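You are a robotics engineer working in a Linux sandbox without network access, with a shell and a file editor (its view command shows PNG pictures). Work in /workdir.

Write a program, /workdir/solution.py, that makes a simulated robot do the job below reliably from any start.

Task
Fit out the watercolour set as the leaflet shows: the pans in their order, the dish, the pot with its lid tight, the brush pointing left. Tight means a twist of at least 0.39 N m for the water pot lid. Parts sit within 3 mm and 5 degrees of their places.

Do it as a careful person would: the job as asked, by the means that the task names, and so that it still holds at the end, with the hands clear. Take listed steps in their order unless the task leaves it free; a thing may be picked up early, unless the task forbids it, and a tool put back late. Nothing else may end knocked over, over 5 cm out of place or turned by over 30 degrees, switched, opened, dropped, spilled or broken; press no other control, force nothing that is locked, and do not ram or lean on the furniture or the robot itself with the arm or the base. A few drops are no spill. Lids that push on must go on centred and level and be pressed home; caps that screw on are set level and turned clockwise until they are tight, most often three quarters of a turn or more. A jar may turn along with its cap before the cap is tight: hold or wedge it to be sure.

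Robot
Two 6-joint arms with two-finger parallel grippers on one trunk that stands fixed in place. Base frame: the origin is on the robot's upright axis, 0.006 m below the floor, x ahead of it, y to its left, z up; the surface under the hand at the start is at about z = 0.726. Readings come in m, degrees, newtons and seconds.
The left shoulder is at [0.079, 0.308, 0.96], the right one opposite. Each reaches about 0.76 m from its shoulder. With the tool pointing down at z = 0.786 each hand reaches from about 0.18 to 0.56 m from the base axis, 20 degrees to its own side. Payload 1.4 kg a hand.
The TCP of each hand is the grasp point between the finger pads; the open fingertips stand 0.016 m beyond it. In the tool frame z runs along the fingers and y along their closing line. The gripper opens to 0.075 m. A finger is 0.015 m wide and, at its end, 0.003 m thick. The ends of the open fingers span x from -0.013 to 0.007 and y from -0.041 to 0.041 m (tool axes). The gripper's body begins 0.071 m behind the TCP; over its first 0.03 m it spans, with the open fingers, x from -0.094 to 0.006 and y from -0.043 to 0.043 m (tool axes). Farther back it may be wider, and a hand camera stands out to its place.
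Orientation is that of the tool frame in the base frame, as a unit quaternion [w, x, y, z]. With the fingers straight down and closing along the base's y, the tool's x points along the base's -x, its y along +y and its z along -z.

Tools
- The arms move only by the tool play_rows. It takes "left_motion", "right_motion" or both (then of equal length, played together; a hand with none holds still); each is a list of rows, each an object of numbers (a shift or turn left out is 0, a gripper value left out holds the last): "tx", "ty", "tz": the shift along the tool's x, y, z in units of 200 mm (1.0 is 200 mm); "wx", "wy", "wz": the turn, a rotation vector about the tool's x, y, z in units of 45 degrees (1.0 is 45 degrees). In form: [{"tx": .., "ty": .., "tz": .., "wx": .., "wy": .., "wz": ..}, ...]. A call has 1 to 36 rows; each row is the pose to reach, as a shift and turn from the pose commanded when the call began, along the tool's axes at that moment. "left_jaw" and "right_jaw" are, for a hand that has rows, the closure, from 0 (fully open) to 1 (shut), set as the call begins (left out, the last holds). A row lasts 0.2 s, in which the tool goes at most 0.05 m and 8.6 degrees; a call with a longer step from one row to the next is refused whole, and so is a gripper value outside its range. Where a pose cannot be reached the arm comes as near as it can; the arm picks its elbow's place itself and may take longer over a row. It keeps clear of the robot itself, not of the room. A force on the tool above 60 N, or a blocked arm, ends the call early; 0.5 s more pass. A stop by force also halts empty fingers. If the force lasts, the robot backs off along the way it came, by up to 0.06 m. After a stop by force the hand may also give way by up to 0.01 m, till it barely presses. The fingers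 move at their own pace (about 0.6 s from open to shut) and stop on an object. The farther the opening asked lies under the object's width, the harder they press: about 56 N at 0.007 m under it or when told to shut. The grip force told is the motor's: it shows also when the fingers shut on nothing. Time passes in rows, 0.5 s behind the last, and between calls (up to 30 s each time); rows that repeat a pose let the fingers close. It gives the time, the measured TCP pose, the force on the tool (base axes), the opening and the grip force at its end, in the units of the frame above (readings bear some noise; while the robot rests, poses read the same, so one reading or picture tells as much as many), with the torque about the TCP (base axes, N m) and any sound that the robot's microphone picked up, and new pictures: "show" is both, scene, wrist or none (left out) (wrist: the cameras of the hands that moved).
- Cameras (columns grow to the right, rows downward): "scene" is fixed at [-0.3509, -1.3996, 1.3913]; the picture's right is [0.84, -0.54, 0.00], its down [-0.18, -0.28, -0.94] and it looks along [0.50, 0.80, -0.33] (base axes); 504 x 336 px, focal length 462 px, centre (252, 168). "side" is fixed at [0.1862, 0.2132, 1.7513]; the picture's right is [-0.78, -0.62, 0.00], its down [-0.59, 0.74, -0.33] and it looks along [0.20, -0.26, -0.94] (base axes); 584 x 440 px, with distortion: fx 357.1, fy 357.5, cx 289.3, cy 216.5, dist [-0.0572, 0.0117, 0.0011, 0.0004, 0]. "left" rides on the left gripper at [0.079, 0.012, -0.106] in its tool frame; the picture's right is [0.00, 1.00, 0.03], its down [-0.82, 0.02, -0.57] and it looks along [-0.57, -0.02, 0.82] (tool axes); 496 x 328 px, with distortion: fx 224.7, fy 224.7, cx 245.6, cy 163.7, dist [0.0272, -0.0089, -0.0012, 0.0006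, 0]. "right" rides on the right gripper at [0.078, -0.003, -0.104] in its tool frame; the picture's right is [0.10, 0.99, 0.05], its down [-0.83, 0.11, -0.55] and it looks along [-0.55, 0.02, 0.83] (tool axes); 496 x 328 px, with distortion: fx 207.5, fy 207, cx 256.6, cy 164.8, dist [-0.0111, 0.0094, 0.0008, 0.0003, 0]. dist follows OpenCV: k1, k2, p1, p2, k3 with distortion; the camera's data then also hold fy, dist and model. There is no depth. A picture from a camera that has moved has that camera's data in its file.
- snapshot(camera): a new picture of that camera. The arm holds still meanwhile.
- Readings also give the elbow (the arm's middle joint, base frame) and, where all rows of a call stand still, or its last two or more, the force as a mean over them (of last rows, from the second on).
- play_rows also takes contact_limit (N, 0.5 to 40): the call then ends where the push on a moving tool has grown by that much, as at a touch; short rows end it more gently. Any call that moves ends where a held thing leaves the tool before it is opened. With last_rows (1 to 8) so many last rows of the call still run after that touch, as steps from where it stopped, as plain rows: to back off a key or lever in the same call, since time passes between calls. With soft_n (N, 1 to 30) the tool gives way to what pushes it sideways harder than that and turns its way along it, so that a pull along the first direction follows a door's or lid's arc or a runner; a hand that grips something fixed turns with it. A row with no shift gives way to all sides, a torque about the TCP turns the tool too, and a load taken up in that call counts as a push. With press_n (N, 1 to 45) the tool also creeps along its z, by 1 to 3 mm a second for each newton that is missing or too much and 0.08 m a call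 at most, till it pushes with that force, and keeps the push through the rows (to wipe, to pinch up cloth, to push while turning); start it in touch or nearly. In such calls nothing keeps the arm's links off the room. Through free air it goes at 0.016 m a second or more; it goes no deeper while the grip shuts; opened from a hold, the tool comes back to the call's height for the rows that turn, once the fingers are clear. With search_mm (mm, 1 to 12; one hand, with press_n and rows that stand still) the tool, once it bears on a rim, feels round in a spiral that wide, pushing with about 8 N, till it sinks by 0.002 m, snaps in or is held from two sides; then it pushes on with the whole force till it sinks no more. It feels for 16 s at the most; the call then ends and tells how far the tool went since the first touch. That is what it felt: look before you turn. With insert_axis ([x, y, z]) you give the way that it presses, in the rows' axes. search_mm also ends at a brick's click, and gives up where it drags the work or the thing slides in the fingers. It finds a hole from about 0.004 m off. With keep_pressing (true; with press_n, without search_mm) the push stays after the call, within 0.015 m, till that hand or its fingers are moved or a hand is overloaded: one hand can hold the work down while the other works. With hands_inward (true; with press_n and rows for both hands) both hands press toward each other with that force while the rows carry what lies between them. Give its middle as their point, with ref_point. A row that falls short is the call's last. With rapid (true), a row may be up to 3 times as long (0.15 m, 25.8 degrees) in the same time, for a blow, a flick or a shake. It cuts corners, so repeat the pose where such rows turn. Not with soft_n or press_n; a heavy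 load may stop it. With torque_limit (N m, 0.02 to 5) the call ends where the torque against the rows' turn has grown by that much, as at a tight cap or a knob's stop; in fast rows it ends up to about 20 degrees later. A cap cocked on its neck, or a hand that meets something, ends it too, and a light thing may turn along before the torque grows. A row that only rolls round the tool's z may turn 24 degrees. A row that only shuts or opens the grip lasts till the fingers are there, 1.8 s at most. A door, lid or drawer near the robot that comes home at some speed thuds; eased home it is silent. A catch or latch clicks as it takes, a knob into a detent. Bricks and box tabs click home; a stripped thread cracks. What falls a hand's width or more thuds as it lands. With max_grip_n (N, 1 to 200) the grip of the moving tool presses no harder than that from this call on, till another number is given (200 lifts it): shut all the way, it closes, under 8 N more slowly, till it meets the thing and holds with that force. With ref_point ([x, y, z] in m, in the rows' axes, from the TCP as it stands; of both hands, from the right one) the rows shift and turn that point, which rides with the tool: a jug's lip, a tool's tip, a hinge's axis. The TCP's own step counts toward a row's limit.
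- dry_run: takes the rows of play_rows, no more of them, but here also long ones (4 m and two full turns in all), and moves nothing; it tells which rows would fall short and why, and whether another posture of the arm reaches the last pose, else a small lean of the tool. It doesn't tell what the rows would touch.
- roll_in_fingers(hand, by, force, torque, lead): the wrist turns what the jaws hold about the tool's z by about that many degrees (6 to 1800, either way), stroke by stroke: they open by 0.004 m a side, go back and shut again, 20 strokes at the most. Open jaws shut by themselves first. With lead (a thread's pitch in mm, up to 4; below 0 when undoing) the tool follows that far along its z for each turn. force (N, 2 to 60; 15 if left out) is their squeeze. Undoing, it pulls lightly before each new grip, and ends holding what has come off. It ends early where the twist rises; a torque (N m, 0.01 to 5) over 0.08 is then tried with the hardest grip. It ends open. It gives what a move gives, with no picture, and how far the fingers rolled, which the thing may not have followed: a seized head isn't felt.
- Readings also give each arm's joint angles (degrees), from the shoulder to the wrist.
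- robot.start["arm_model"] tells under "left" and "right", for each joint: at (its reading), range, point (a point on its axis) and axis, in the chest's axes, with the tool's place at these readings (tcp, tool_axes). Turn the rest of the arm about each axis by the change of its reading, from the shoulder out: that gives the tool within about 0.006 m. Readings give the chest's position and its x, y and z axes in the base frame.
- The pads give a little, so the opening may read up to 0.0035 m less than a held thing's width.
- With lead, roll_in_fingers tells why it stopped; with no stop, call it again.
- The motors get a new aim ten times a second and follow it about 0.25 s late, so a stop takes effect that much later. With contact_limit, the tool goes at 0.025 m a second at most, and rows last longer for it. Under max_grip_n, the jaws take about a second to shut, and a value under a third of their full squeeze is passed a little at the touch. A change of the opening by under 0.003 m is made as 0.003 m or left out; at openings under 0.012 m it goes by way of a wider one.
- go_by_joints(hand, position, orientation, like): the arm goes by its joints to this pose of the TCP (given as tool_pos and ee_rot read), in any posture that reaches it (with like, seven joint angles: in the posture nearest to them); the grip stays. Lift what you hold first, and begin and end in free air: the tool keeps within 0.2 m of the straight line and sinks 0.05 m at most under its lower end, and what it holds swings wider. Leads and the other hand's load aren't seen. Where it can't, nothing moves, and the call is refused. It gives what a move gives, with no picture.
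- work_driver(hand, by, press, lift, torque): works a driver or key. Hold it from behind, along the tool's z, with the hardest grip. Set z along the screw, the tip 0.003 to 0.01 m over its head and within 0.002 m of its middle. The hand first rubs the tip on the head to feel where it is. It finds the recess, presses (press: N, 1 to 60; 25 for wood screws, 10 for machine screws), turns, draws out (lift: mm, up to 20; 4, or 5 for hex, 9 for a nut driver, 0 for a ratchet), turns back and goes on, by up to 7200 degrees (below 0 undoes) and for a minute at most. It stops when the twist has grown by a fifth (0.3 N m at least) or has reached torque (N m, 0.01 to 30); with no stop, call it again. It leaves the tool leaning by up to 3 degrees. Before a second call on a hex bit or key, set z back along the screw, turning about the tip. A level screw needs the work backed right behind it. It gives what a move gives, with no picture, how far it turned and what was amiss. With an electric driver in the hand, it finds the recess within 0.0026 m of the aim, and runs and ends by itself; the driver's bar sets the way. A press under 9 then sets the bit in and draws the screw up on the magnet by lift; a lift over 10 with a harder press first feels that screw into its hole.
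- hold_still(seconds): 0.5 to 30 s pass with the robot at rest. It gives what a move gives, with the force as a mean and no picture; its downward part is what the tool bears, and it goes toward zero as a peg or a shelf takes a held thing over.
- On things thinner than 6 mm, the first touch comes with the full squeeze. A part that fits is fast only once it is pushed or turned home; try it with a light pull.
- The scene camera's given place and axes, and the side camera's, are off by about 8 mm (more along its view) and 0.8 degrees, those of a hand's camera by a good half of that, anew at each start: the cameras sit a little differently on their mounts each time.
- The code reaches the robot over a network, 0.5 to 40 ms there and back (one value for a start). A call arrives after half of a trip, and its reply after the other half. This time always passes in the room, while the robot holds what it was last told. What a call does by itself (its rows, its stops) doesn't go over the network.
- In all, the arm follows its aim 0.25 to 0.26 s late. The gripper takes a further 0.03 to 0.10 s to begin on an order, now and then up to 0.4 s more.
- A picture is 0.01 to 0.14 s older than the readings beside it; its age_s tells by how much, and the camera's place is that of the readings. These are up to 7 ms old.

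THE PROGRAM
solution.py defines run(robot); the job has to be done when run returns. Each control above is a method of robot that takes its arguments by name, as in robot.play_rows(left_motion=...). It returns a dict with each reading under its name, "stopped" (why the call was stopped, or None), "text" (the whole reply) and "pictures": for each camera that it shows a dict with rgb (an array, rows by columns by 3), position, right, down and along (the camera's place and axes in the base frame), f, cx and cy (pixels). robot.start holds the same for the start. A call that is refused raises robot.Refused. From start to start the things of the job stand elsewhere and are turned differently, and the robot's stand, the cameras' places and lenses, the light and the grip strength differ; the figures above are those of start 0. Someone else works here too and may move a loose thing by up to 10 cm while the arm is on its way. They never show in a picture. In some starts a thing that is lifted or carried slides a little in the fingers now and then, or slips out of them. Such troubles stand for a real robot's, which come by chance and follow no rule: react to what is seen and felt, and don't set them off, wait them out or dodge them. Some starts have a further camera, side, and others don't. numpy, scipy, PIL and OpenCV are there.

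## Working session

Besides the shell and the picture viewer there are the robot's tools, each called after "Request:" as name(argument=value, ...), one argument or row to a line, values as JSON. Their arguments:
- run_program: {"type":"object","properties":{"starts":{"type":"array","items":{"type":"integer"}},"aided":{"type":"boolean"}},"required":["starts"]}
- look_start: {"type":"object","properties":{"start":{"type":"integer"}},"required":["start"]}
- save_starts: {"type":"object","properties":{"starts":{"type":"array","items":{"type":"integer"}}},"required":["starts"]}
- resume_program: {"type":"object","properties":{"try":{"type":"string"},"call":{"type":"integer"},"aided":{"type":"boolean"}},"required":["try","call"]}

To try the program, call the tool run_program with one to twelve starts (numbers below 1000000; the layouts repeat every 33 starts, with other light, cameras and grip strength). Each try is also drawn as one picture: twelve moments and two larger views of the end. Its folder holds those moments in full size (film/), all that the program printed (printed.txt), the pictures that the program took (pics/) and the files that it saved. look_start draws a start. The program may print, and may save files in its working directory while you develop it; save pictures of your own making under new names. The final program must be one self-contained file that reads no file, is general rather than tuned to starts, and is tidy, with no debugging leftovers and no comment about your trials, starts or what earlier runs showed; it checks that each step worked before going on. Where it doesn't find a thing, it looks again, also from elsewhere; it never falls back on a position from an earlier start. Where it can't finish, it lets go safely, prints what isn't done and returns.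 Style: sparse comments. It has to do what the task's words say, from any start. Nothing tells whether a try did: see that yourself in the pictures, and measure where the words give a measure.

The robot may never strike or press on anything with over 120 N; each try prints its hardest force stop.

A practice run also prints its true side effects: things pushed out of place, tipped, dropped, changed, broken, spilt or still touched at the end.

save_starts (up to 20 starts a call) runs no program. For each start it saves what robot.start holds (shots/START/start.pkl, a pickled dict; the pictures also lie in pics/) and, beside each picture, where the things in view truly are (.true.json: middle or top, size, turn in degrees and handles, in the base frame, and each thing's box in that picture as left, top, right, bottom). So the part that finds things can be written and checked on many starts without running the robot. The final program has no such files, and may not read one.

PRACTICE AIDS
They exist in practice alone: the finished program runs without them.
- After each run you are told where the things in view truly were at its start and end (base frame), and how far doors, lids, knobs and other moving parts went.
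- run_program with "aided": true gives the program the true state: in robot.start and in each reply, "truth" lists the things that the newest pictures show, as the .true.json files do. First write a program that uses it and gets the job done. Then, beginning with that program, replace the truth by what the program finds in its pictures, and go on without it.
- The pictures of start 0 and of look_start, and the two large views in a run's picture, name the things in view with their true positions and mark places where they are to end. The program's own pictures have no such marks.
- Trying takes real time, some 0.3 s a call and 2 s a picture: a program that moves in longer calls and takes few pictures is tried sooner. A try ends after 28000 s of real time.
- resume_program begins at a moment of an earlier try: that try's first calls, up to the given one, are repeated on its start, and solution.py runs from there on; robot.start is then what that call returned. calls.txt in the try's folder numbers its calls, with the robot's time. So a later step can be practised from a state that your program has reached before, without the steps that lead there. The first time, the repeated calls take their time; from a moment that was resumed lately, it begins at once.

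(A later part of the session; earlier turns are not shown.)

```bash
cd /workdir/dev && cat src/60_hand.py src/65_parts.py
```

```text
# ---------------------------------------------------------------- hands

OPEN = 0.075
ROW_UNITS = np.repeat([0.2, 45 * DEG], 3)
# How far an arm's errors may go: trunk turn, joint zeros, sag, tool turn, base shift, stretch of the workspace.
ERROR_SPREAD = np.r_[np.r_[[1.8] * 3, 1.8, 1.2, 1.2, 3, 1.6, 1.6, 0.3, 0.5, 2, 1.5, [0.2] * 3] * DEG,
                     [4 * MM] * 3, [0.4 * MM] * 9]


class Trouble(Exception):
    """A step didn't work out."""


class Hand:
    """One arm. Poses are true poses: the readings corrected by the errors learnt from the pictures."""

    def __init__(self, robot, name):
        self.robot, self.name, self.reply = robot, name, robot.start
        chest = pose(np.array(robot.start["chest axes"], float).T, robot.start["chest position"])
        self.chain = Chain(robot.start["arm_model"][name], chest)
        self.side = np.sign(self.chain.base[1])
        self.errors = np.zeros(len(ERROR_SPREAD))
        self.command = self.reading
        self.mount = self.told_mount = inv(self.reading) @ View(robot.start["pictures"][name]).T
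        self.carried, self.white = {}, 230.0
        self.home = self.polar(30, 0.25, 0.97, 0)

    @property
    def reading(self):
        return pose(from_quaternion(self.reply[self.name + "_ee_rot"]), self.reply[self.name + "_tool_pos"])

    @property
    def gap(self):
        return self.reply[self.name + "_finger_gap"]

    @property
    def T(self):
        return self.true(self.reading)

    @property
    def slack(self):
        """How much farther the command may sink before the hand presses more than lightly on what is under it."""
        return 0.0105 * norm(self.reading[:2, 3] - self.chain.base[:2]) + self.command[2, 3] - self.reading[2, 3]

    def error_basis(self, read):
        q = self.chain.solve(read)[0]
        _, joints, axes = self.chain.walk(q)
        about = lambda axes, points: np.hstack([np.cross(axes, read[:3, 3] - points), axes]).T
        J = about(axes, joints)
        lever = np.sum(np.cross(EZ, apply(read, [-0.02, 0, -0.1]) - joints) * axes, 1) / 0.1
        place = (read[:3, 3] - [0.4, 0.15 * self.side, 0.8]) / 0.1
        return np.hstack([about(np.eye(3), self.chain.base * EZ), J, (J * lever)[:, 1:5],
                          about(read[:3, :3].T, read[:3, 3]), np.eye(6, 3), np.kron(np.eye(6, 3), place)])

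    def true(self, read):
        return nudge(read, self.error_basis(read) @ self.errors)

    def read(self, T):
        read = T
        for _ in range(3):
            read = nudge(T, -self.error_basis(read) @ self.errors)
        return read

    def room(self, T):
        rough = self.chain.solve(T)[1]
        return rough if rough < -0.5 else self.chain.solve(self.read(T))[1]

    def bearing(self, p):
        return np.arctan2(p[1] - self.chain.base[1], p[0] - self.chain.base[0])

    def facing(self, p, pitch=0.0, roll=0.0):
        """The tool at p, pointing down, leaning outward by pitch and rolled about its own axis."""
        return pose(rot(EZ * self.bearing(p)) @ rot(-EY * pitch) @ rot(EZ * roll) @ DOWN, p)

    def polar(self, bearing, radius, z, pitch):
        """A pose by its bearing (degrees, outward of straight ahead) and distance from the arm's base."""
        x, y, _ = self.chain.base + radius * rot(EZ * bearing * DEG * self.side)[:, 0]
        return self.facing((x, y, z), pitch * DEG)

    def aimed(self, target, distance, roll=0, pitch=0):
        """A pose from which the camera sees the target clear of the fingers, or None."""
        back = shift(-self.mount[:3, 3] - distance * unit([-0.3, 0, 0.95]))
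        tries = (self.facing(target, (pitch + more) * DEG, roll * DEG) @ back for more in range(0, 50, 5))
        return next((T for T in tries if self.room(T) > 5 * DEG and T[2, 3] > target[2] + 0.06), None)

    def raised(self, T, by):
        """T lifted, and drawn in as far as the reach demands."""
        inward = -rot(EZ * self.bearing(T[:3, 3]))[:, 0]
        read = self.read(shift(EZ * by) @ T)
        reached = (back for back in np.arange(0, 0.3, 2 * MM) if self.chain.solve(shift(inward * back) @ read)[1] > DEG)
        return shift(EZ * by + inward * next(reached, 0)) @ T

    def play(self, reads, opening=None, **options):
        """Command these readings, one a row. Returns why the call was stopped, if it was."""
        if opening is not None:
            options[self.name + "_jaw"] = float(np.clip(1 - opening / OPEN, 0, 1))
        for first in range(0, len(reads), 36):
            steps = [np.round(gap_between(np.eye(4), inv(self.command) @ read) / ROW_UNITS, 3)
                     for read in reads[first:first + 36]]
            rows = [dict(zip(("tx", "ty", "tz", "wx", "wy", "wz"), step.tolist())) for step in steps]
            self.reply = self.robot.play_rows(**{self.name + "_motion": rows}, **options)
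            self.command = self.command @ nudge(np.eye(4), steps[-1] * ROW_UNITS)
            short = "out of reach" in self.reply["text"] and re.search(r"row %d:" % len(rows), self.reply["text"])
            if self.reply["stopped"] or short:
                self.command = self.reading
                return self.reply["stopped"] or "out of reach"
        return None

    def between(self, A, B, pace):
        d = gap_between(A, B)
        n = int(max(1, np.ceil(norm(d[:3]) / pace), np.ceil(norm(d[3:]) / (7.5 * DEG))))
        return [nudge(A, d * (i + 1) / n) for i in range(n)]

    def arc(self, start, goal):
        """Rows from one reading to another by way of the joints, with the height changing evenly."""
        q0, q1 = self.chain.solve(start)[0], self.chain.solve(goal)[0]
        path = []
        for t in np.linspace(0, 1, 81)[1:-1]:
            A = self.chain.walk(q0 + (q1 - q0) * t)[0]
            level = shift(0, 0, start[2, 3] + (goal[2, 3] - start[2, 3]) * t - A[2, 3]) @ A
            path.append(level if self.chain.solve(level)[1] > 0 else A)
        path.append(goal)
        rows = [start]
        for here, ahead in zip(path, path[1:] + [None]):
            d = None if ahead is None else gap_between(rows[-1], ahead)
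            if d is None or norm(d[:3]) > 0.03 or norm(d[3:]) > 7.5 * DEG:
                rows += self.between(rows[-1], here, 0.035)
        return rows

    def step(self, d, pace=0.006, **options):
        """Shift and turn the command by d, as far as the arm reaches."""
        d = np.r_[d, np.zeros(6 - len(d))]
        for share in (1, 0.6, 0.3, 0):
            goal = self.read(nudge(self.true(self.command), d * share))
            if self.chain.solve(goal)[1] > min(-0.5 * DEG, self.chain.solve(self.command)[1]):
                break
        return self.play(self.between(self.command, goal, pace) + [goal], **options)

    def move(self, T, pace=0.012, **options):
        """Go straight to a pose nearby, keeping the command's lead over the arm."""
        return self.step(gap_between(self.T, T), pace, **options)

    def set_jaw(self, opening, rows=3, **options):
        self.play([self.command] * rows, opening, **options)

    def look(self):
        """A picture taken at rest."""
        for _ in range(3):
            view = View(self.robot.snapshot(camera=self.name)["pictures"][self.name])
            if norm(gap_between(view.T, self.reading @ self.told_mount)[:3]) < 0.4 * MM:
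                break
            self.play([self.command] * 2)
        view.hand, view.reading, view.gap = self, self.reading, self.gap
        view.eye, view.grazing, view.found = None, [], {}
        return self.locate(view)

    @functools.lru_cache(64)
    def body(self, gap):
        """Points on fingers, gripper, wrist and camera, in the tool's frame."""
        points = []
        for z in (16, 13, 9, 4, -2, -9, -17, -26, -35, -44, -53, -64):
            thick = np.interp(-z, -FINGER_OUTER[:, 2], FINGER_OUTER[:, 1])
            back = np.interp(-z, -FINGER_INNER[1:, 2], FINGER_INNER[1:, 0])
            across = [side * (gap / 2 / MM + t) for side in (-1, 1) for t in (0, thick)]
            points += itertools.product(np.linspace(back, 6.5, 4), across, [z])
        points += itertools.product(np.linspace(-94, 8, 5), np.linspace(-48, 48, 5), (-66, -100))
        points += itertools.product((-80, -8), (-38, 38), (-140, -195))
        camera = apply(self.told_mount, np.array(list(itertools.product((-20, -7, 7, 20), (-9, 9), (-18, 0)))) * MM)
        return np.vstack([np.array(points) * MM, camera])

    def locate(self, view):
        view.tool = self.true(view.reading)
        view.T = view.tool @ self.mount
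        view.free[:] = 1
        blank_gripper(view, view.tool, view.gap)
        return view

    def learn_mount(self, views):
        """Find how the camera sits from the fingers' outline, which stays sharp in the mean of the views."""
        view = View(dict(self.robot.start["pictures"][self.name], rgb=np.mean([v.rgb for v in views], 0)))
        view.T = self.mount
        model = finger_shape(np.mean([v.gap for v in views]))
        moves = np.array(list(itertools.product(np.arange(-12, 13) * MM, repeat=3)))
        T = shift(moves[sweep(view, model, np.eye(4), moves).argmax()])
        fit = fit_pose(view, lambda eye: model, T, np.r_[[4 * MM] * 3, [0.3 * DEG] * 3])
        if fit.support > 0.7:
            self.mount = inv(fit.T) @ self.mount
        self.white = np.median([v.white for v in views])


def learn_errors(hands, views, holder, board, k):
    """Fit both arms' errors, the poses of holder and board and the set's scale to what the views saw of them."""
    views = [view for view in views if view.eye is not None or view.grazing]
    bases = [view.hand.error_basis(view.reading) * ERROR_SPREAD for view in views]
    units = np.r_[[MM] * 3, [DEG] * 3]
    level = 0.1 * DEG if slope(holder) < 1.3 * DEG and any(view.grazing for view in views) else 2 * DEG

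    def unpack(x):
        return (nudge(holder, x[:6] * units), nudge(board, np.r_[x[6:9], 0, 0, x[9]] * units), MM * (1 + x[10] / 100),
                dict(zip(hands, x[11:].reshape(len(hands), -1))))

    def misfit(x):
        H, B, scale, errors = unpack(x)
        one_trunk = (errors[hands[0]] - errors[hands[1]])[:3] * 6
        out = [x[11:], one_trunk, [x[10] / 3], x[6:10] / 50, H[:2, 2] / level]
        for view, basis in zip(views, bases):
            tool = nudge(view.reading, basis @ errors[view.hand])
            if view.eye is not None:
                d = gap_between(tool, H @ pose(view.eye, view.eye[:3, 3] * scale) @ inv(view.hand.mount))
                d /= units * np.repeat([0.9, 0.2], 3) * max(1, norm(view.eye[:3, 3]) / 250) ** 2
                out.append(d / (1 + d @ d / 25) ** 0.4)
            if view.grazing:
                rays, points, tangents = map(np.array, zip(*view.grazing))
                C = inv(B) @ tool @ view.hand.mount
                sight = points * scale - C[:3, 3]
                d = np.sum(unit(np.cross(rays @ C[:3, :3].T, tangents)) * unit(sight), 1) / 0.005
                out.append(d / (1 + d * d / 6) ** 0.4)
        return np.concatenate(out)

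    x = np.concatenate([np.zeros(10), [(k / MM - 1) * 100]] + [hand.errors / ERROR_SPREAD for hand in hands])
    holder, board, k, errors = unpack(least_squares(misfit, x, max_nfev=15, ftol=1e-3).x)
    for hand in hands:
        hand.errors = errors[hand] * ERROR_SPREAD
    return holder, board, k
# ---------------------------------------------------------------- parts

TIP = np.array([0.5, 0, 10.15]) * MM  # the middle of the fingertip, which reaches TIP_R beyond it
TIP_R = 5.85 * MM


def grip_pose(depth, pitch, yaw=0.0, along=0.0):
    """The tool in a part's frame, its tips reaching this deep and leaning about the closing line."""
    corner = TIP_R * (np.cos(pitch) + abs(np.sin(pitch)) + 1) / 2
    return shift(along, 0, corner - depth) @ turn(EZ * yaw) @ turn(-EY * pitch) @ pose(DOWN) @ shift(-TIP)


class Grip:
    def __init__(self, T, width, cost, spare=7 * MM, neat=True):
        self.T, self.width, self.cost, self.opening, self.neat = T, width, cost, width + 2 * spare, neat


class Part:
    """A round part. Its frame lies in the middle of its top; sizes are in mm at scale 1.

    rim is where its foot meets the mouth of its seat, in the holder's frame; from there it sinks by depth."""
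    period, tries, lean = 0.0, 6, 0.0

    def __init__(self, name):
        self.name, self.T, self.home, self.misses = name, None, None, 0

    @property
    def top(self):
        return self.height

    def shape(self, eye, k):
        return self.outline(eye, k)

    def mistakes(self, T, k):
        return [T]

    def turns(self):
        """The turns that leave the part looking the same."""
        return [turn(EZ * a * DEG) for a in range(0, 360, 15)]

    def clamped(self, T):
        """Its pose in the tool's frame, once the jaws have centred and squared it."""
        return pose(swing(T[:3, 2], T[:3, 2] * [1, 0, 1]) @ T[:3, :3], T[:3, 3] * [1, 0, 1])

    def grips(self, k):
        return [Grip(grip_pose(self.bite * MM, pitch * DEG), 2 * self.half[1] * k, ((pitch - 8) / 30) ** 2)
                for pitch in (-10, 0, 10, 20, 28, 35, 42, 48)]

    def box(self, T, k):
        return T @ shift(0, 0, -self.height / 2 * k), np.r_[self.half, self.height / 2] * k, not self.period

    def points(self, k):
        T, half, is_round = self.box(np.eye(4), k)
        rim = ring((0, 0, 0), half[0], ANY, 12) if is_round else rectangle((0, 0, 0), *half[:2], ANY, 7 * MM, 0, -3 * MM)
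        return apply(T, np.vstack([rim[:, :3] + side * half[2] * EZ for side in (-1, 1)]))

    def sunk(self, k):
        """How deep in its seat the part is let go, with the fingertips clear of the holder."""
        return min(self.depth * k, self.height * k - (self.bite + 2) * MM)

    def seat(self, k, above=None):
        """The part's pose in the holder's frame: seated, or with its foot this high above the rim."""
        return shift(np.add(self.rim, (0, 0, self.height)) * k + EZ * (-self.depth * k if above is None else above))


class Pan(Part):
    half, height, depth, bite = (PAN_X, PAN_Y), PAN_Z, 8.0, 7.0
    period, tries, lean = np.pi, 24, 1.0
    check = staticmethod(looks_like_pan)

    def __init__(self, paint):
        super().__init__(paint + " pan")
        ink = np.array(PAINTS[paint]) - 0.8
        self.paint, self.ink, self.rim = paint, 1.2 * ink / np.abs(ink).sum(), None

    def outline(self, eye, k):
        return paint_shape(eye, k, self.ink)

    def shape(self, eye, k):
        return pan_shape(eye, k, self.ink)

    def turns(self):
        return [np.eye(4), turn(EZ * np.pi)]

    def clamped(self, T):
        across = T[:3, np.abs(T[1, :2]).argmax()]
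        return pose(swing(across, across * EY) @ T[:3, :3], T[:3, 3] * [1, 0, 1])

    def grips(self, k):
        """By the ends or by the sides; a far pan also nearer to one edge, or askew so that the jaws square it."""
        grips = []
        for yaw, half, near, cost in ((0, PAN_Y, 5, 0), (90, PAN_X, 12, 0.5)):
            ways = [(pitch, 0, 0) for pitch in (-20, -10, 0, 10, 20, 28, 35, 42)]
            ways += itertools.product((30, 34, 38, 41, 44, 47, 50), [near], (0, -18, 18))
            for pitch, along, askew in ways:
                T = turn(EZ * yaw * DEG) @ grip_pose(self.bite * MM, pitch * DEG, askew * DEG, -along * MM)
                grips.append(Grip(T, 2 * half * k, ((pitch - 8) / 30) ** 2 + cost + 0.6 * bool(along) + 2 * bool(askew),
                                  (5 + 6 * bool(askew)) * MM, not along))
        return grips


class Dish(Part):
    half, height, depth, bite, rim = (DISH_R, DISH_R), DISH_Z, 8.0, 9.0, (*DISH_SEAT, 0)
    outline, check = staticmethod(dish_shape), staticmethod(looks_like_dish)


class Pot(Part):
    half, height, depth, bite, rim = (POT_R, POT_R), POT_Z, 14.0, 25.0, (*POT_SEAT, 0)
    outline, check = staticmethod(pot_shape), staticmethod(looks_like_pot)


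class Lid(Part):
    half, height, depth, bite, rim = (LID_R, LID_R), LID_Z, 8.7, 9.0, (*POT_SEAT, POT_Z - Pot.depth)
    outline, check = staticmethod(lid_shape), staticmethod(looks_like_lid)

    def sunk(self, k):
        return self.depth * k


class Brush(Part):
    """Its frame lies in its middle."""
    half, height, top, depth, bite, rim = (96.3, BRUSH_R), BRUSH_R, 15.0, 9.0, 7.0, (20.0, CRADLE_Y, CRADLE_Z)
    period = 2 * np.pi
    outline, check = staticmethod(brush_shape), staticmethod(looks_like_brush)

    def sunk(self, k):
        return self.depth * k - MM

    def mistakes(self, T, k):
        return [T, T @ shift(60 * k, 0, 0) @ turn(EZ * np.pi)]

    def turns(self):
        return [turn(EX * a * DEG) for a in range(-48, 49, 8)]

    def clamped(self, T):
        return pose(swing(T[:3, 0], T[:3, 0] * [1, 0, 1]) @ T[:3, :3], T[:3, 3] * [1, 0, 1])

    def grips(self, k):
        return [Grip(grip_pose(self.bite * MM, pitch * DEG, yaw), 2 * BRUSH_R * k, ((pitch - 8) / 30) ** 2, 5 * MM)
                for yaw in (0, np.pi) for pitch in (-20, -10, 0, 10, 20, 30, 38)]

    def box(self, T, k):
        return T, np.r_[self.half, BRUSH_R] * k, False


def clearance(points, boxes, margin=0.0):
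    """The least distance from the points to boxes and upright cylinders; below 0 inside one."""
    least = np.inf
    for T, half, is_round in boxes:
        P = np.abs(apply(inv(T), points))
        if is_round:
            P[..., 0], P[..., 1] = norm(P[..., :2]), 0
        P -= half
        least = min(least, np.min(norm(np.maximum(P, 0)) + np.minimum(P.max(-1), 0) - margin))
    return least
```

```bash
cd /workdir/dev && cat src/70_bench.py
```

```text
# ---------------------------------------------------------------- what lies where

# Outlooks: bearing, distance from the arm's base, height, pitch.
HIGH = ((20, 0.34, 0.96, 0), (-15, 0.32, 0.98, 0), (-45, 0.36, 0.96, 0), (-50, 0.24, 0.98, 0), (-25, 0.17, 0.93, -12),
        (15, 0.17, 0.93, -12))
LOW = ((-22, 0.21, 0.87, -8), (-22, 0.32, 0.87, 0), (-22, 0.43, 0.88, 0), (-12, 0.47, 0.9, 10), (14, 0.47, 0.9, 10),
       (20, 0.41, 0.9, 0), (20, 0.32, 0.88, 0), (20, 0.21, 0.87, -8))


class Bench:
    def __init__(self, robot):
        self.hands = [Hand(robot, name) for name in ("left", "right")]
        self.pans = [Pan(paint) for paint in PAINTS]
        self.dish, self.pot, self.lid, self.brush = Dish("dish"), Pot("pot"), Lid("lid"), Brush("brush")
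        self.parts = self.pans + [self.dish, self.pot, self.lid, self.brush]
        self.holder, self.board, self.k = None, None, MM

    @property
    def table(self):
        return self.board[2, 3] - BOARD_Z * self.k

    @property
    def sheet(self):
        """The plane in which the leaflet leans, behind the board."""
        return self.board @ shift(BOARD_X * self.k + 0.025, 0, 0) @ pose(rot(EY * 20 * DEG) @ np.array([-EY, EZ, -EX]).T)

    def inside(self, slab, half, p):
        """How far inside the outline of the board or the holder a point lies."""
        return np.min(np.array(half) * self.k - np.abs(apply(inv(slab), p)[..., :2]), -1)

    def on_board(self, p):
        return self.inside(self.board, (BOARD_X, BOARD_Y), p)

    def on_holder(self, p):
        return self.inside(self.holder, (HOLDER_X, HOLDER_Y), p)

    def ground(self, p):
        return self.board[2, 3] if self.on_board(p) > 0 else self.table

    def boxes(self, *without):
        """All that a hand must keep clear of."""
        k = self.k
        slab = lambda T, *half: (T @ shift(0, 0, -half[2] * k), np.array(half) * k, False)
        fixed = [slab(shift(0, 0, self.table), 2000, 2000, 100), slab(self.board, BOARD_X, BOARD_Y, 20),
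                 slab(self.holder, HOLDER_X, HOLDER_Y, 20), slab(self.sheet @ shift(0.07, 0.1, 0.01), 260, 190, 50),
                 slab(self.board @ shift(0.07, -BOARD_Y * k - 0.14, 0.08), 100, 80, 50),
                 (shift(0, 0, 0.87), np.array([0.135, 0.4, 0.04]), False)]
        fixed += [slab(self.holder @ shift(np.array([x, CRADLE_Y, CRADLE_Z]) * k), 5, 10, 7) for x in CRADLE_XS]
        return fixed + [part.box(part.T, k) for part in self.parts if part.T is not None and part not in without]

    def travel(self, hand, goal, opening=None):
        """Up, across and down, no higher than what lies between demands."""
        start, ends = hand.command, (hand.true(hand.command), goal)
        if self.board is None:
            heights, boxes = [max(T[2, 3] for T in ends)], []
        else:
            heights, boxes = min(T[2, 3] for T in ends) + np.arange(0, 0.2, 0.015), self.boxes(*hand.carried)
        points = np.vstack([hand.body(opening or hand.gap)] + [apply(T, part.points(self.k)) for part, T in hand.carried.items()])
        best = -np.inf, None
        for z in heights:
            arc = hand.arc(*[hand.read(hand.raised(T, max(z - T[2, 3], 0))) for T in ends])
            free = clearance(np.array([apply(hand.true(read), points) for read in arc]), boxes)
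            if free > best[0] + 2 * MM:
                best = free, arc
            if free > 0.015:
                break
        arc, end = best[1], hand.read(goal)
        rows = hand.between(start, arc[0], 0.015) + arc + arc[-1:] + hand.between(arc[-1], end, 0.015) + [end] * 2
        stopped = hand.play(rows, opening)
        if stopped:
            raise Trouble("%s hand on its way: %s" % (hand.name, stopped))

    def park(self, hand):
        if norm(gap_between(hand.T, hand.home)[:3]) > 0.04:
            self.travel(hand, hand.home)

    def other(self, hand):
        return self.hands[hand is self.hands[0]]

    def tour(self, hand, poses):
        self.park(self.other(hand))
        for T in poses:
            if T is not None:
                try:
                    self.travel(hand, hand.raised(T, 0), OPEN)
                except Trouble:
                    pass
                yield hand.look()

    def fit_holder(self, view, search=8 * MM):
        return fit_pose(view, lambda eye: self.holder_edges(eye), self.holder, np.r_[[8 * MM] * 3, [2 * DEG] * 3], search,
                        reaches=(4, 3, 2, 1.5))

    def holder_edges(self, eye):
        """The holder's edges, without the seats that are filled."""
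        model = holder_shape(eye, self.k)
        for part in self.parts:
            if part.home is not None and part is not self.brush:
                model = model[np.any(np.abs(model[:, :2] / self.k - part.rim[:2]) > np.add(part.half, 2), 1)]
        return model

    def calibrate(self):
        """Find holder and board, and learn from many views of them where the hands truly are."""
        def keep(view, fit):
            if fit is not None:
                eye = inv(fit.T) @ view.T
                view.eye, self.holder = pose(eye, eye[:3, 3] / self.k), fit.T

        def learn(board):
            self.holder, board, self.k = learn_errors(self.hands, views, self.holder, board, self.k)
            for view in views:
                view.hand.locate(view)
            return board

        views = []
        for aside in (0, -14, 14):
            for hand in self.hands:
                seen = list(self.tour(hand, [hand.polar(bearing + aside, *rest) for bearing, *rest in HIGH]))
                hand.learn_mount(seen)
                for view in map(hand.locate, seen):
                    keep(view, find_holder(view, 0.75, self.k))
                views += seen
            if self.holder is not None:
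                break
        else:
            raise Trouble("the holder wasn't found")
        learn(np.eye(4))
        for hand in self.hands[::-1]:
            aims = ((0.33, 0, 0), (0.27, -55, 0), (0.22, -30, 10), (0.2, 0, 0), (0.22, 40, 15), (0.26, 70, 0))
            for view in self.tour(hand, (hand.aimed(self.holder[:3, 3], *aim) for aim in aims)):
                fit = self.fit_holder(view, 12 * MM)
                keep(view, fit if whole_holder(fit) else find_holder(view, self.holder[2, 3], self.k))
                views.append(view)
                learn(np.eye(4))
            for view in self.tour(hand, [hand.polar(*outlook) for outlook in LOW]):
                fit = self.fit_holder(view)
                keep(view, fit if whole_holder(fit) else None)
                views.append(view)
        learn(np.eye(4))
        board = find_board(views, self.holder[2, 3] - HOLDER_Z * self.k, self.k)
        if board is None:
            raise Trouble("the work board wasn't found")
        for _ in range(2):
            for view in views:
                view.grazing = board_rays(view, board, self.k)
            board = learn(board)
        self.board = board
        return views

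    def read_leaflet(self, views):
        """Give each pan the pocket in which the leaflet shows its colour."""
        hand = self.hands[1]
        closer = (hand.aimed(apply(self.sheet, (x, 0.06, 0)), 0.27, 0, 30) for x in (0.2, 0.1, 0.28, 0, -0.1))
        readings = [paint_costs(tints) for view in views if (tints := read_panel(view, self.sheet)) is not None]
        for view in self.tour(hand, closer) if len(readings) < 2 else ():
            if (tints := read_panel(view, self.sheet)) is not None:
                readings.append(paint_costs(tints))
        if not readings:
            print("The leaflet couldn't be read: the pans go in the order of the colour wheel.")
        pockets = linear_sum_assignment(sum(readings))[1] if readings else range(8)
        note('leaflet', len(readings), pockets)
        for pan, pocket in zip(self.pans, pockets):
            pan.rim = pocket_middle(pocket)

    def groups(self, views, samples):
        """Sightings of parts like these, gathered by place: (weight, pose, tint), the best supported first."""
        seen = []
        for view, part in itertools.product(views, samples):
            if part not in view.found:
                view.found[part] = sightings(view, part, self.table + 6 * MM, self.k)
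            for fit in view.found[part]:
                p = view.on_plane(view.project(fit.T[:3, 3]), self.ground(fit.T[:3, 3]) + part.top * self.k)
                behind = clearance(np.linspace(p, view.T[:3, 3], 20), self.boxes()[3:4]) < -0.01
                if self.on_holder(p) < 0 and not behind and abs(fit.T[2, 3] - p[2]) < 0.02:
                    weight = fit.support ** 4 * min(1.5, (0.3 / norm(p - view.T[:3, 3])) ** 2)
                    seen.append((weight, pose(rot(EZ * heading(fit.T)), p), tint_of(view, fit.T, self.k), view.hand))
        main = max(self.hands, key=lambda hand: sum(s[0] for s in seen if s[3] is hand))
        groups = []
        for s in sorted(seen, key=lambda s: -s[0]):
            group = next((g for g in groups if norm(g[0][1][:2, 3] - s[1][:2, 3]) < 0.024), None)
            groups.append([s]) if group is None else group.append(s)
        out = []
        for group in groups:
            weights = np.array([s[0] for s in group])
            T = pose(group[0][1], np.average([s[1][:3, 3] for s in group], 0, weights ** 3))
            # Glare only ever adds white, so the deeper tints are the truer ones.
            tints = sorted([s[2] for s in group if s[3] is main] or [s[2] for s in group], key=min)
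            out.append((weights.sum(), T, tints[len(tints) // 4]))
        return sorted(out, key=lambda g: -g[0])

    def assign(self, views, parts):
        """Set the poses of these loose parts from the views. Returns those that weren't found beyond doubt."""
        sure = []
        for kin in [[p for p in parts if p in self.pans]] + [[p] for p in parts if p not in self.pans]:
            if not kin:
                continue
            painted = kin[0] in self.pans
            groups = self.groups(views, self.pans[:1] + self.pans[3:5] if painted else kin)[:20]
            cost = np.full((len(kin), len(groups) + len(kin)), 1.0)
            for (i, part), (j, (weight, T, tint)) in itertools.product(enumerate(kin), enumerate(groups)):
                cost[i, j] = 0.6 / (1 + weight) + (paint_costs([tint])[self.pans.index(part), 0] if painted else 0)
            for i, j in zip(*linear_sum_assignment(cost)):
                if j < len(groups) and groups[j][0] > 0.9:
                    kin[i].T = groups[j][1]
                    sure.append(kin[i])
                note('assign', kin[i].name, cost[i, j], j < len(groups) and (groups[j][0], groups[j][1][:3, 3] * 1000, groups[j][2]))
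        return [part for part in parts if part not in sure]
```

```bash
cd /workdir/dev && cat src/80_plan.py src/85_handle.py exp4.py dbg.py
```

```text
# ---------------------------------------------------------------- choosing grips

HAND_OVER = 1.5  # what it costs to put a part down on the way and take it anew


class Planner(Bench):
    def effort(self, hand, tool, opening, boxes, care):
        """How awkward it is to work with the tool in this pose; infinite if it can't be done."""
        room = hand.room(tool)
        if room < 2 * DEG:
            return np.inf
        body = hand.body(opening)
        boxes = [box for box in boxes if norm(box[0][:3, 3] - tool[:3, 3]) < norm(box[1]) + 0.24]
        free = clearance(apply(tool, body), boxes, 0.05 * norm((body - TIP) * [1, 0, 1]))
        if free < -1.5 * MM:
            return np.inf
        sight = np.arccos(unit(tool[:3, :3] @ (hand.mount[:3, 3] - TIP))[2])
        return (max(1 - room / (14 * DEG), 0) ** 2 + 0.4 * max(1 - free / (1.5 * MM), 0) ** 2
                + (care * max(sight - 50 * DEG, 0) / (20 * DEG)) ** 2)

    def easiest(self, hand, part, grip, T, care=0.5):
        """The least effort, and the tool pose for it, with which the hand holds the part at T."""
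        boxes = self.boxes(part, *hand.carried)
        opening = grip.opening if care < 1 else grip.width + 4 * MM
        tools = [T @ S @ grip.T for S in part.turns()]
        return min(((self.effort(hand, tool, opening, boxes, care), tool) for tool in tools), key=lambda e: e[0])

    def target(self, part):
        """Where the part is let go over its seat."""
        return self.holder @ part.seat(self.k, -part.sunk(self.k))

    def free_spots(self, part):
        """Poses in which the part stands level and clear of all else, each with its cost."""
        boxes = self.boxes(part)[2:]
        radius = norm(part.half) * self.k if part.period else part.half[0] * self.k
        for x, y in itertools.product(np.arange(-0.275, 0.1, 0.03), np.arange(-0.27, 0.34, 0.03)):
            p = apply(self.board, (x, y, 0))
            p[2] = self.ground(p) + part.height * self.k
            free = clearance(p - EZ * (part.height - 10) * self.k, boxes) - radius
            if abs(self.on_board(p)) > radius + 0.012 and free > 0.018:
                yield shift(p), 0.3 * max(1 - free / 0.05, 0)

    def stopover(self, part, holds):
        """The cheapest spot to stand the part on that suits all these pairs of hand and grip."""
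        def handy(spot):
            return spot[1] + sum(20 * (norm(spot[0][:2, 3] - hand.chain.base[:2]) - 0.36
                                       - 0.2 * np.sin(slope(grip.T))) ** 2 for hand, grip in holds)

        best = np.inf, None
        for n, (spot, cost) in enumerate(sorted(self.free_spots(part), key=handy)):
            if n >= 8 and best[1] is not None:
                break
            for yaw in np.arange(0, part.period or 0.1, 22.5 * DEG):
                total, T = cost, spot @ turn(EZ * yaw)
                for hand, grip in holds:
                    total += self.easiest(hand, part, grip, T)[0] if total < best[0] else 0
                best = min(best, (total, T), key=lambda b: b[0])
        return best

    def plan(self, part):
        """Hand, grip and tool pose for taking the part, and a spot to stand it on if it can't go straight home."""
        holds = [(hand, grip) for hand in self.hands for grip in part.grips(self.k)]
        takes = [self.easiest(hand, part, grip, part.T) for hand, grip in holds]
        take = np.array([cost for cost, _ in takes]) + [grip.cost / 2 for _, grip in holds]
        put = np.array([self.easiest(hand, part, grip, self.target(part), 1)[0] + grip.cost / 2 if grip.neat else np.inf
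                        for hand, grip in holds])
        i = np.argmin(take + put)
        best = take[i] + put[i], i, None
        for i, j in itertools.product(np.argsort(take)[:3], np.argsort(put)[:3]):
            if take[i] + put[j] + HAND_OVER < best[0] - (0.6 if best[2] is not None else 0):
                cost, spot = self.stopover(part, [holds[i], holds[j]])
                best = min(best, (take[i] + put[j] + HAND_OVER + cost / 2, i, spot), key=lambda b: b[0])
        cost, i, spot = best
        if cost == np.inf:
            raise Trouble("no way to bring the %s to its place" % part.name)
        note('plan', part.name, cost, take[i], put[i], put.min(), holds[i][0].name, 'pitch', 180 - slope(holds[i][1].T) / DEG, 'width', holds[i][1].width * 1000, spot is not None and spot[:3, 3] * 1000)
        return *holds[i], takes[i][1], spot
# ---------------------------------------------------------------- taking and putting

GENTLE = 1.0 * MM  # a row's length where a touch is to be expected


def within(d, across, height, degrees):
    return norm(d[:2]) < across * MM and abs(d[2]) < height * MM and norm(d[3:]) < degrees * DEG


class Handler(Planner):
    def follow_holder(self, view, search=8 * MM):
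        free = view.free.copy()
        for part in self.parts:
            if part.T is not None and (part in view.hand.carried or self.on_holder(part.T[:3, 3]) > 0):
                blank(view, apply(part.T, part.points(self.k)))
        fit = self.fit_holder(view, search)
        view.free = free
        note('holder', fit.support, fit.count, gap_between(self.holder, fit.T) / U)
        if fit.support < 0.6 or fit.count < 30:
            raise Trouble("the holder isn't where it was")
        self.holder = fit.T
        for part in self.parts:
            if part.home is not None:
                part.T = self.holder @ part.home

    def follow(self, view, part, search=4 * MM):
        """Bring the part's pose up to date. It keeps its tilt unless the picture plainly shows another."""
        over_holder = self.on_holder(part.T[:3, 3]) > 0
        shape = lambda eye: (part.shape if over_holder else part.outline)(eye, self.k)
        turns = np.array([0, -6, 6]) * DEG if part.period and search > 5 * MM else (0,)
        fit = fit_pose(view, shape, part.T, spread([8, 8, 3], [0.03, 0.03, 8]), search, turns)
        loose = fit_pose(view, shape, fit.T, spread(6, 12), reaches=(5, 4, 3, 2, 1.5))
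        tilt = norm(gap_between(fit.T, loose.T)[3:5])
        note(part.name, fit.support, fit.count, gap_between(part.T, fit.T) / U, 'loose', loose.support, gap_between(fit.T, loose.T) / U)
        if tilt > 5 * DEG and loose.support >= fit.support:
            fit = loose
        if fit.support < 0.55 or fit.count < 20:
            raise Trouble("the %s isn't where it was" % part.name)
        part.T = fit.T

    def watch(self, hand, part, search=4 * MM):
        view = hand.look()
        if part in hand.carried:
            part.T = view.tool @ hand.carried[part]
        self.follow(view, part, search)
        if part in hand.carried:
            hand.carried[part] = inv(view.tool) @ part.T
        return view

    def take(self, part):
        """Pick the part up. Returns the hand, and the spot to stand the part on if it can't go straight home."""
        for _ in range(3):
            hand, grip, tool, spot = self.plan(part)
            planned, hold = part.T, inv(part.T) @ tool
            self.park(self.other(hand))
            self.travel(hand, hand.raised(tool, 0.05 + part.bite * MM), OPEN)
            self.watch(hand, part, 16 * MM)
            if within(gap_between(planned, part.T), 8, 8, 5):
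                break
        self.close_on(hand, part, hold, grip)
        hand.move(hand.raised(hand.T, 0.03), 4 * MM)
        self.watch(hand, part, 8 * MM)
        return hand, spot

    def close_on(self, hand, part, hold, grip):
        for above, across, height, pace in ((part.bite + 10, 1.5, 4, 12 * MM), (0, 2, 1, 3 * MM)):
            for _ in range(5):
                d = gap_between(hand.T, hand.raised(part.T @ hold, above * MM))
                note('reach', above, d / U)
                if within(d, across, height, 2):
                    break
                hand.step(d, pace, opening=grip.opening)
                self.watch(hand, part)
        hand.set_jaw(0, 5, max_grip_n=30)
        note('gap', hand.gap * 1000, grip.width * 1000)
        if abs(hand.gap - grip.width + 1.5 * MM) > 3.5 * MM:
            raise Trouble("the fingers missed the %s" % part.name)
        hand.carried[part], part.home = part.clamped(inv(hand.T) @ part.T), None

    def let_go(self, hand, part):
        hand.set_jaw(hand.gap + 5.5 * MM, 4)
        part.T = hand.T @ hand.carried[part]
        hand.carried.clear()
        hand.step(EZ * (part.bite + 5) * MM, 4 * MM)
        hand.move(hand.raised(hand.T, 0.025), opening=OPEN)

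    def turn_for(self, hand, part, T, care):
        """The part's turn in which the hand, holding it as it does, brings it to T most easily."""
        hold = hand.carried[part]
        cost, tool = self.easiest(hand, part, Grip(inv(hold), hand.gap, 0, 3 * MM), T, care)
        if cost == np.inf:
            raise Trouble("the %s can't be put down as it is held" % part.name)
        return inv(T) @ tool @ hold

    def stand(self, hand, part, spot):
        spot = spot @ self.turn_for(hand, part, spot, 0.5)
        tool = spot @ inv(hand.carried[part])
        self.travel(hand, hand.raised(tool, 0.012))
        self.watch(hand, part, 8 * MM)
        hand.move(spot @ inv(hand.carried[part]), GENTLE)
        self.let_go(hand, part)
        part.T = levelled(part.T)
        self.watch(hand, part, 8 * MM)

    def put(self, hand, part):
        k = self.k
        S = self.turn_for(hand, part, self.target(part), 1)
        foot = shift(0, 0, -part.height * k)

        def goal(above, aside=0.0, lean=0.0):
            """The part with its foot above the rim, moved aside and tipped toward one corner of its seat."""
            tipped = pose(rot(np.array([-3.2 * corner[1], 5 * corner[0], 0]) * lean * DEG), np.r_[corner, 0] * aside * MM)
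            return self.holder @ part.seat(k, above * MM) @ foot @ tipped @ inv(foot) @ S

        def steer(T, pace):
            d = gap_between(hand.T, T @ inv(hand.carried[part]))
            if pace == GENTLE:
                d[2] = max(d[2], -hand.slack - max(height(), 0))
            stopped = hand.step(d, pace)
            self.follow_holder(self.watch(hand, part))
            note('AT', gap_between(part.seat(k, 0) @ foot, inv(self.holder) @ part.T @ inv(S) @ foot) / U, 'slack', hand.slack * 1000, 'F', hand.reply[hand.name + '_contact_force'])

        def off(T):
            return gap_between(part.T @ inv(S) @ foot, T @ inv(S) @ foot)

        def height():
            return -off(goal(0))[:3] @ self.holder[:3, 2]

        boxes, efforts = self.boxes(*hand.carried), {}
        for corner in itertools.product((-part.lean, part.lean), repeat=2):
            efforts[corner] = self.effort(hand, goal(0, 0, 1) @ inv(hand.carried[part]), hand.gap, boxes, 1)
        corner = min(efforts, key=efforts.get)
        note('corner', efforts)
        self.travel(hand, hand.raised(goal(0, -1.3, 1) @ inv(hand.carried[part]), 0.028))
        self.follow_holder(self.watch(hand, part, 8 * MM), 14 * MM)
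        for _ in range(6):
            steer(goal(5, -1.3, 1), 4 * MM)
            if within(off(goal(5, -1.3, 1)), 1, 2, 1.2):
                break
        steer(goal(-1, -1.3, 1), GENTLE)
        for i in range(8):
            if height() < -2 * MM:
                break
            steer(goal(-3.5, 0.5 + 0.15 * i, 1), GENTLE)
        else:
            raise Trouble("the %s doesn't go in" % part.name)
        for _ in range(8):
            steer(goal(-part.sunk(k) / MM), GENTLE)
            if within(off(goal(-part.sunk(k) / MM)), 2, 1.5, 2):
                break
        self.let_go(hand, part)
        part.T = self.holder @ part.seat(k) @ S
        self.follow_holder(self.watch(hand, part, 8 * MM))
        part.home = inv(self.holder) @ part.T
        note('HOME', part.name, gap_between(part.seat(k), part.home @ inv(S)) / U)
def run(robot):
    b = Handler(robot)
    views = b.calibrate(); b.read_leaflet(views); note('missing', [p.name for p in b.assign(views, b.parts)], 'k', b.k*1e5)
    for part in b.pans[:5] + [b.dish, b.pot, b.brush]:
        if part.T is None: continue
        note('PART', part.name, 'call', robot.n)
        try:
            for _ in range(3):
                hand, spot = b.take(part)
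                if spot is None: b.put(hand, part); break
                b.stand(hand, part, spot)
        except Trouble as t:
            note('TROUBLE', t)
            for h in b.hands:
                if h.T[2,3] < 0.9:
                    h.set_jaw(h.gap + 0.006); h.carried.clear(); h.step(EZ*0.04); h.look()
    for h in b.hands:
        for v in b.tour(h, [h.aimed(b.holder[:3,3], *a) for a in ((0.2,0,0),(0.2,-60,0),(0.2,60,0),(0.18,0,25))]): b.follow_holder(v); v.rec['final'] = b.holder, b.k
        b.park(h)


# ---- development only
import pickle as _pickle, time as _time, traceback as _tb
np.set_printoptions(precision=2, suppress=True, linewidth=200)
_LOG, _TXT = [], []
U = np.array([MM] * 3 + [DEG] * 3)
def note(*a):
    _TXT.append('#%d ' % (len(_LOG) - 1) + ' '.join(' '.join(('%.3g' % x if isinstance(x, float) else str(x)).split()) for x in a))
_look = Hand.look
def _look2(self):
    v = _look(self)
    v.rec = dict(png=cv2.imencode('.png', v.rgb)[1], hand=self.name, reading=v.reading, gap=v.gap, T=v.T, tool=v.tool, fits=[],
                 reply={k: x for k, x in self.reply.items() if k not in ('pictures', 'text')}, cmd=self.command)
    _LOG.append(v.rec)
    return v
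Hand.look = _look2
_fit = fit_pose
def fit_pose(view, shape, T, *a, **k):
    f = _fit(view, shape, T, *a, **k)
    if hasattr(view, 'rec'):
        uv, _, seen = drawn(view, shape(apply(inv(f.T), view.T[:3, 3])), f.T)
        view.rec['fits'].append((uv[seen].astype(np.float32), f.support, f.T, T))
    return f
class _Spy:
    def __init__(s, r): s._r = r; s.n = 0
    def __getattr__(s, n):
        a = getattr(s._r, n)
        if n in ('start', 'Refused'): return a
        def call(**k):
            r = a(**k); s.n += 1
            if r.get('truth'): s.truth = r['truth']
            extra = [l for l in r['text'].split('\n') if not l.startswith(('left_', 'right_', 'time', 'chest', 'taken', 'left joints', 'right joints', 'truth', 'stops so far', 'stopped in'))]
            if r['stopped'] or extra: note('CALL', s.n, n, r['stopped'], ' | '.join(extra)[:400])
            return r
        return call
_run = run
def run(robot):
    t = _time.time()
    try: _run(_Spy(robot))
    except Exception: note(_tb.format_exc()); print(_tb.format_exc()[-600:])
    note('real time', _time.time() - t, 'cpu', _time.process_time())
    _pickle.dump([dict(robot.start)] + _LOG, open('log.pkl', 'wb'))
    open('notes.txt', 'w').write('\n'.join(_TXT) + '\n')
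```

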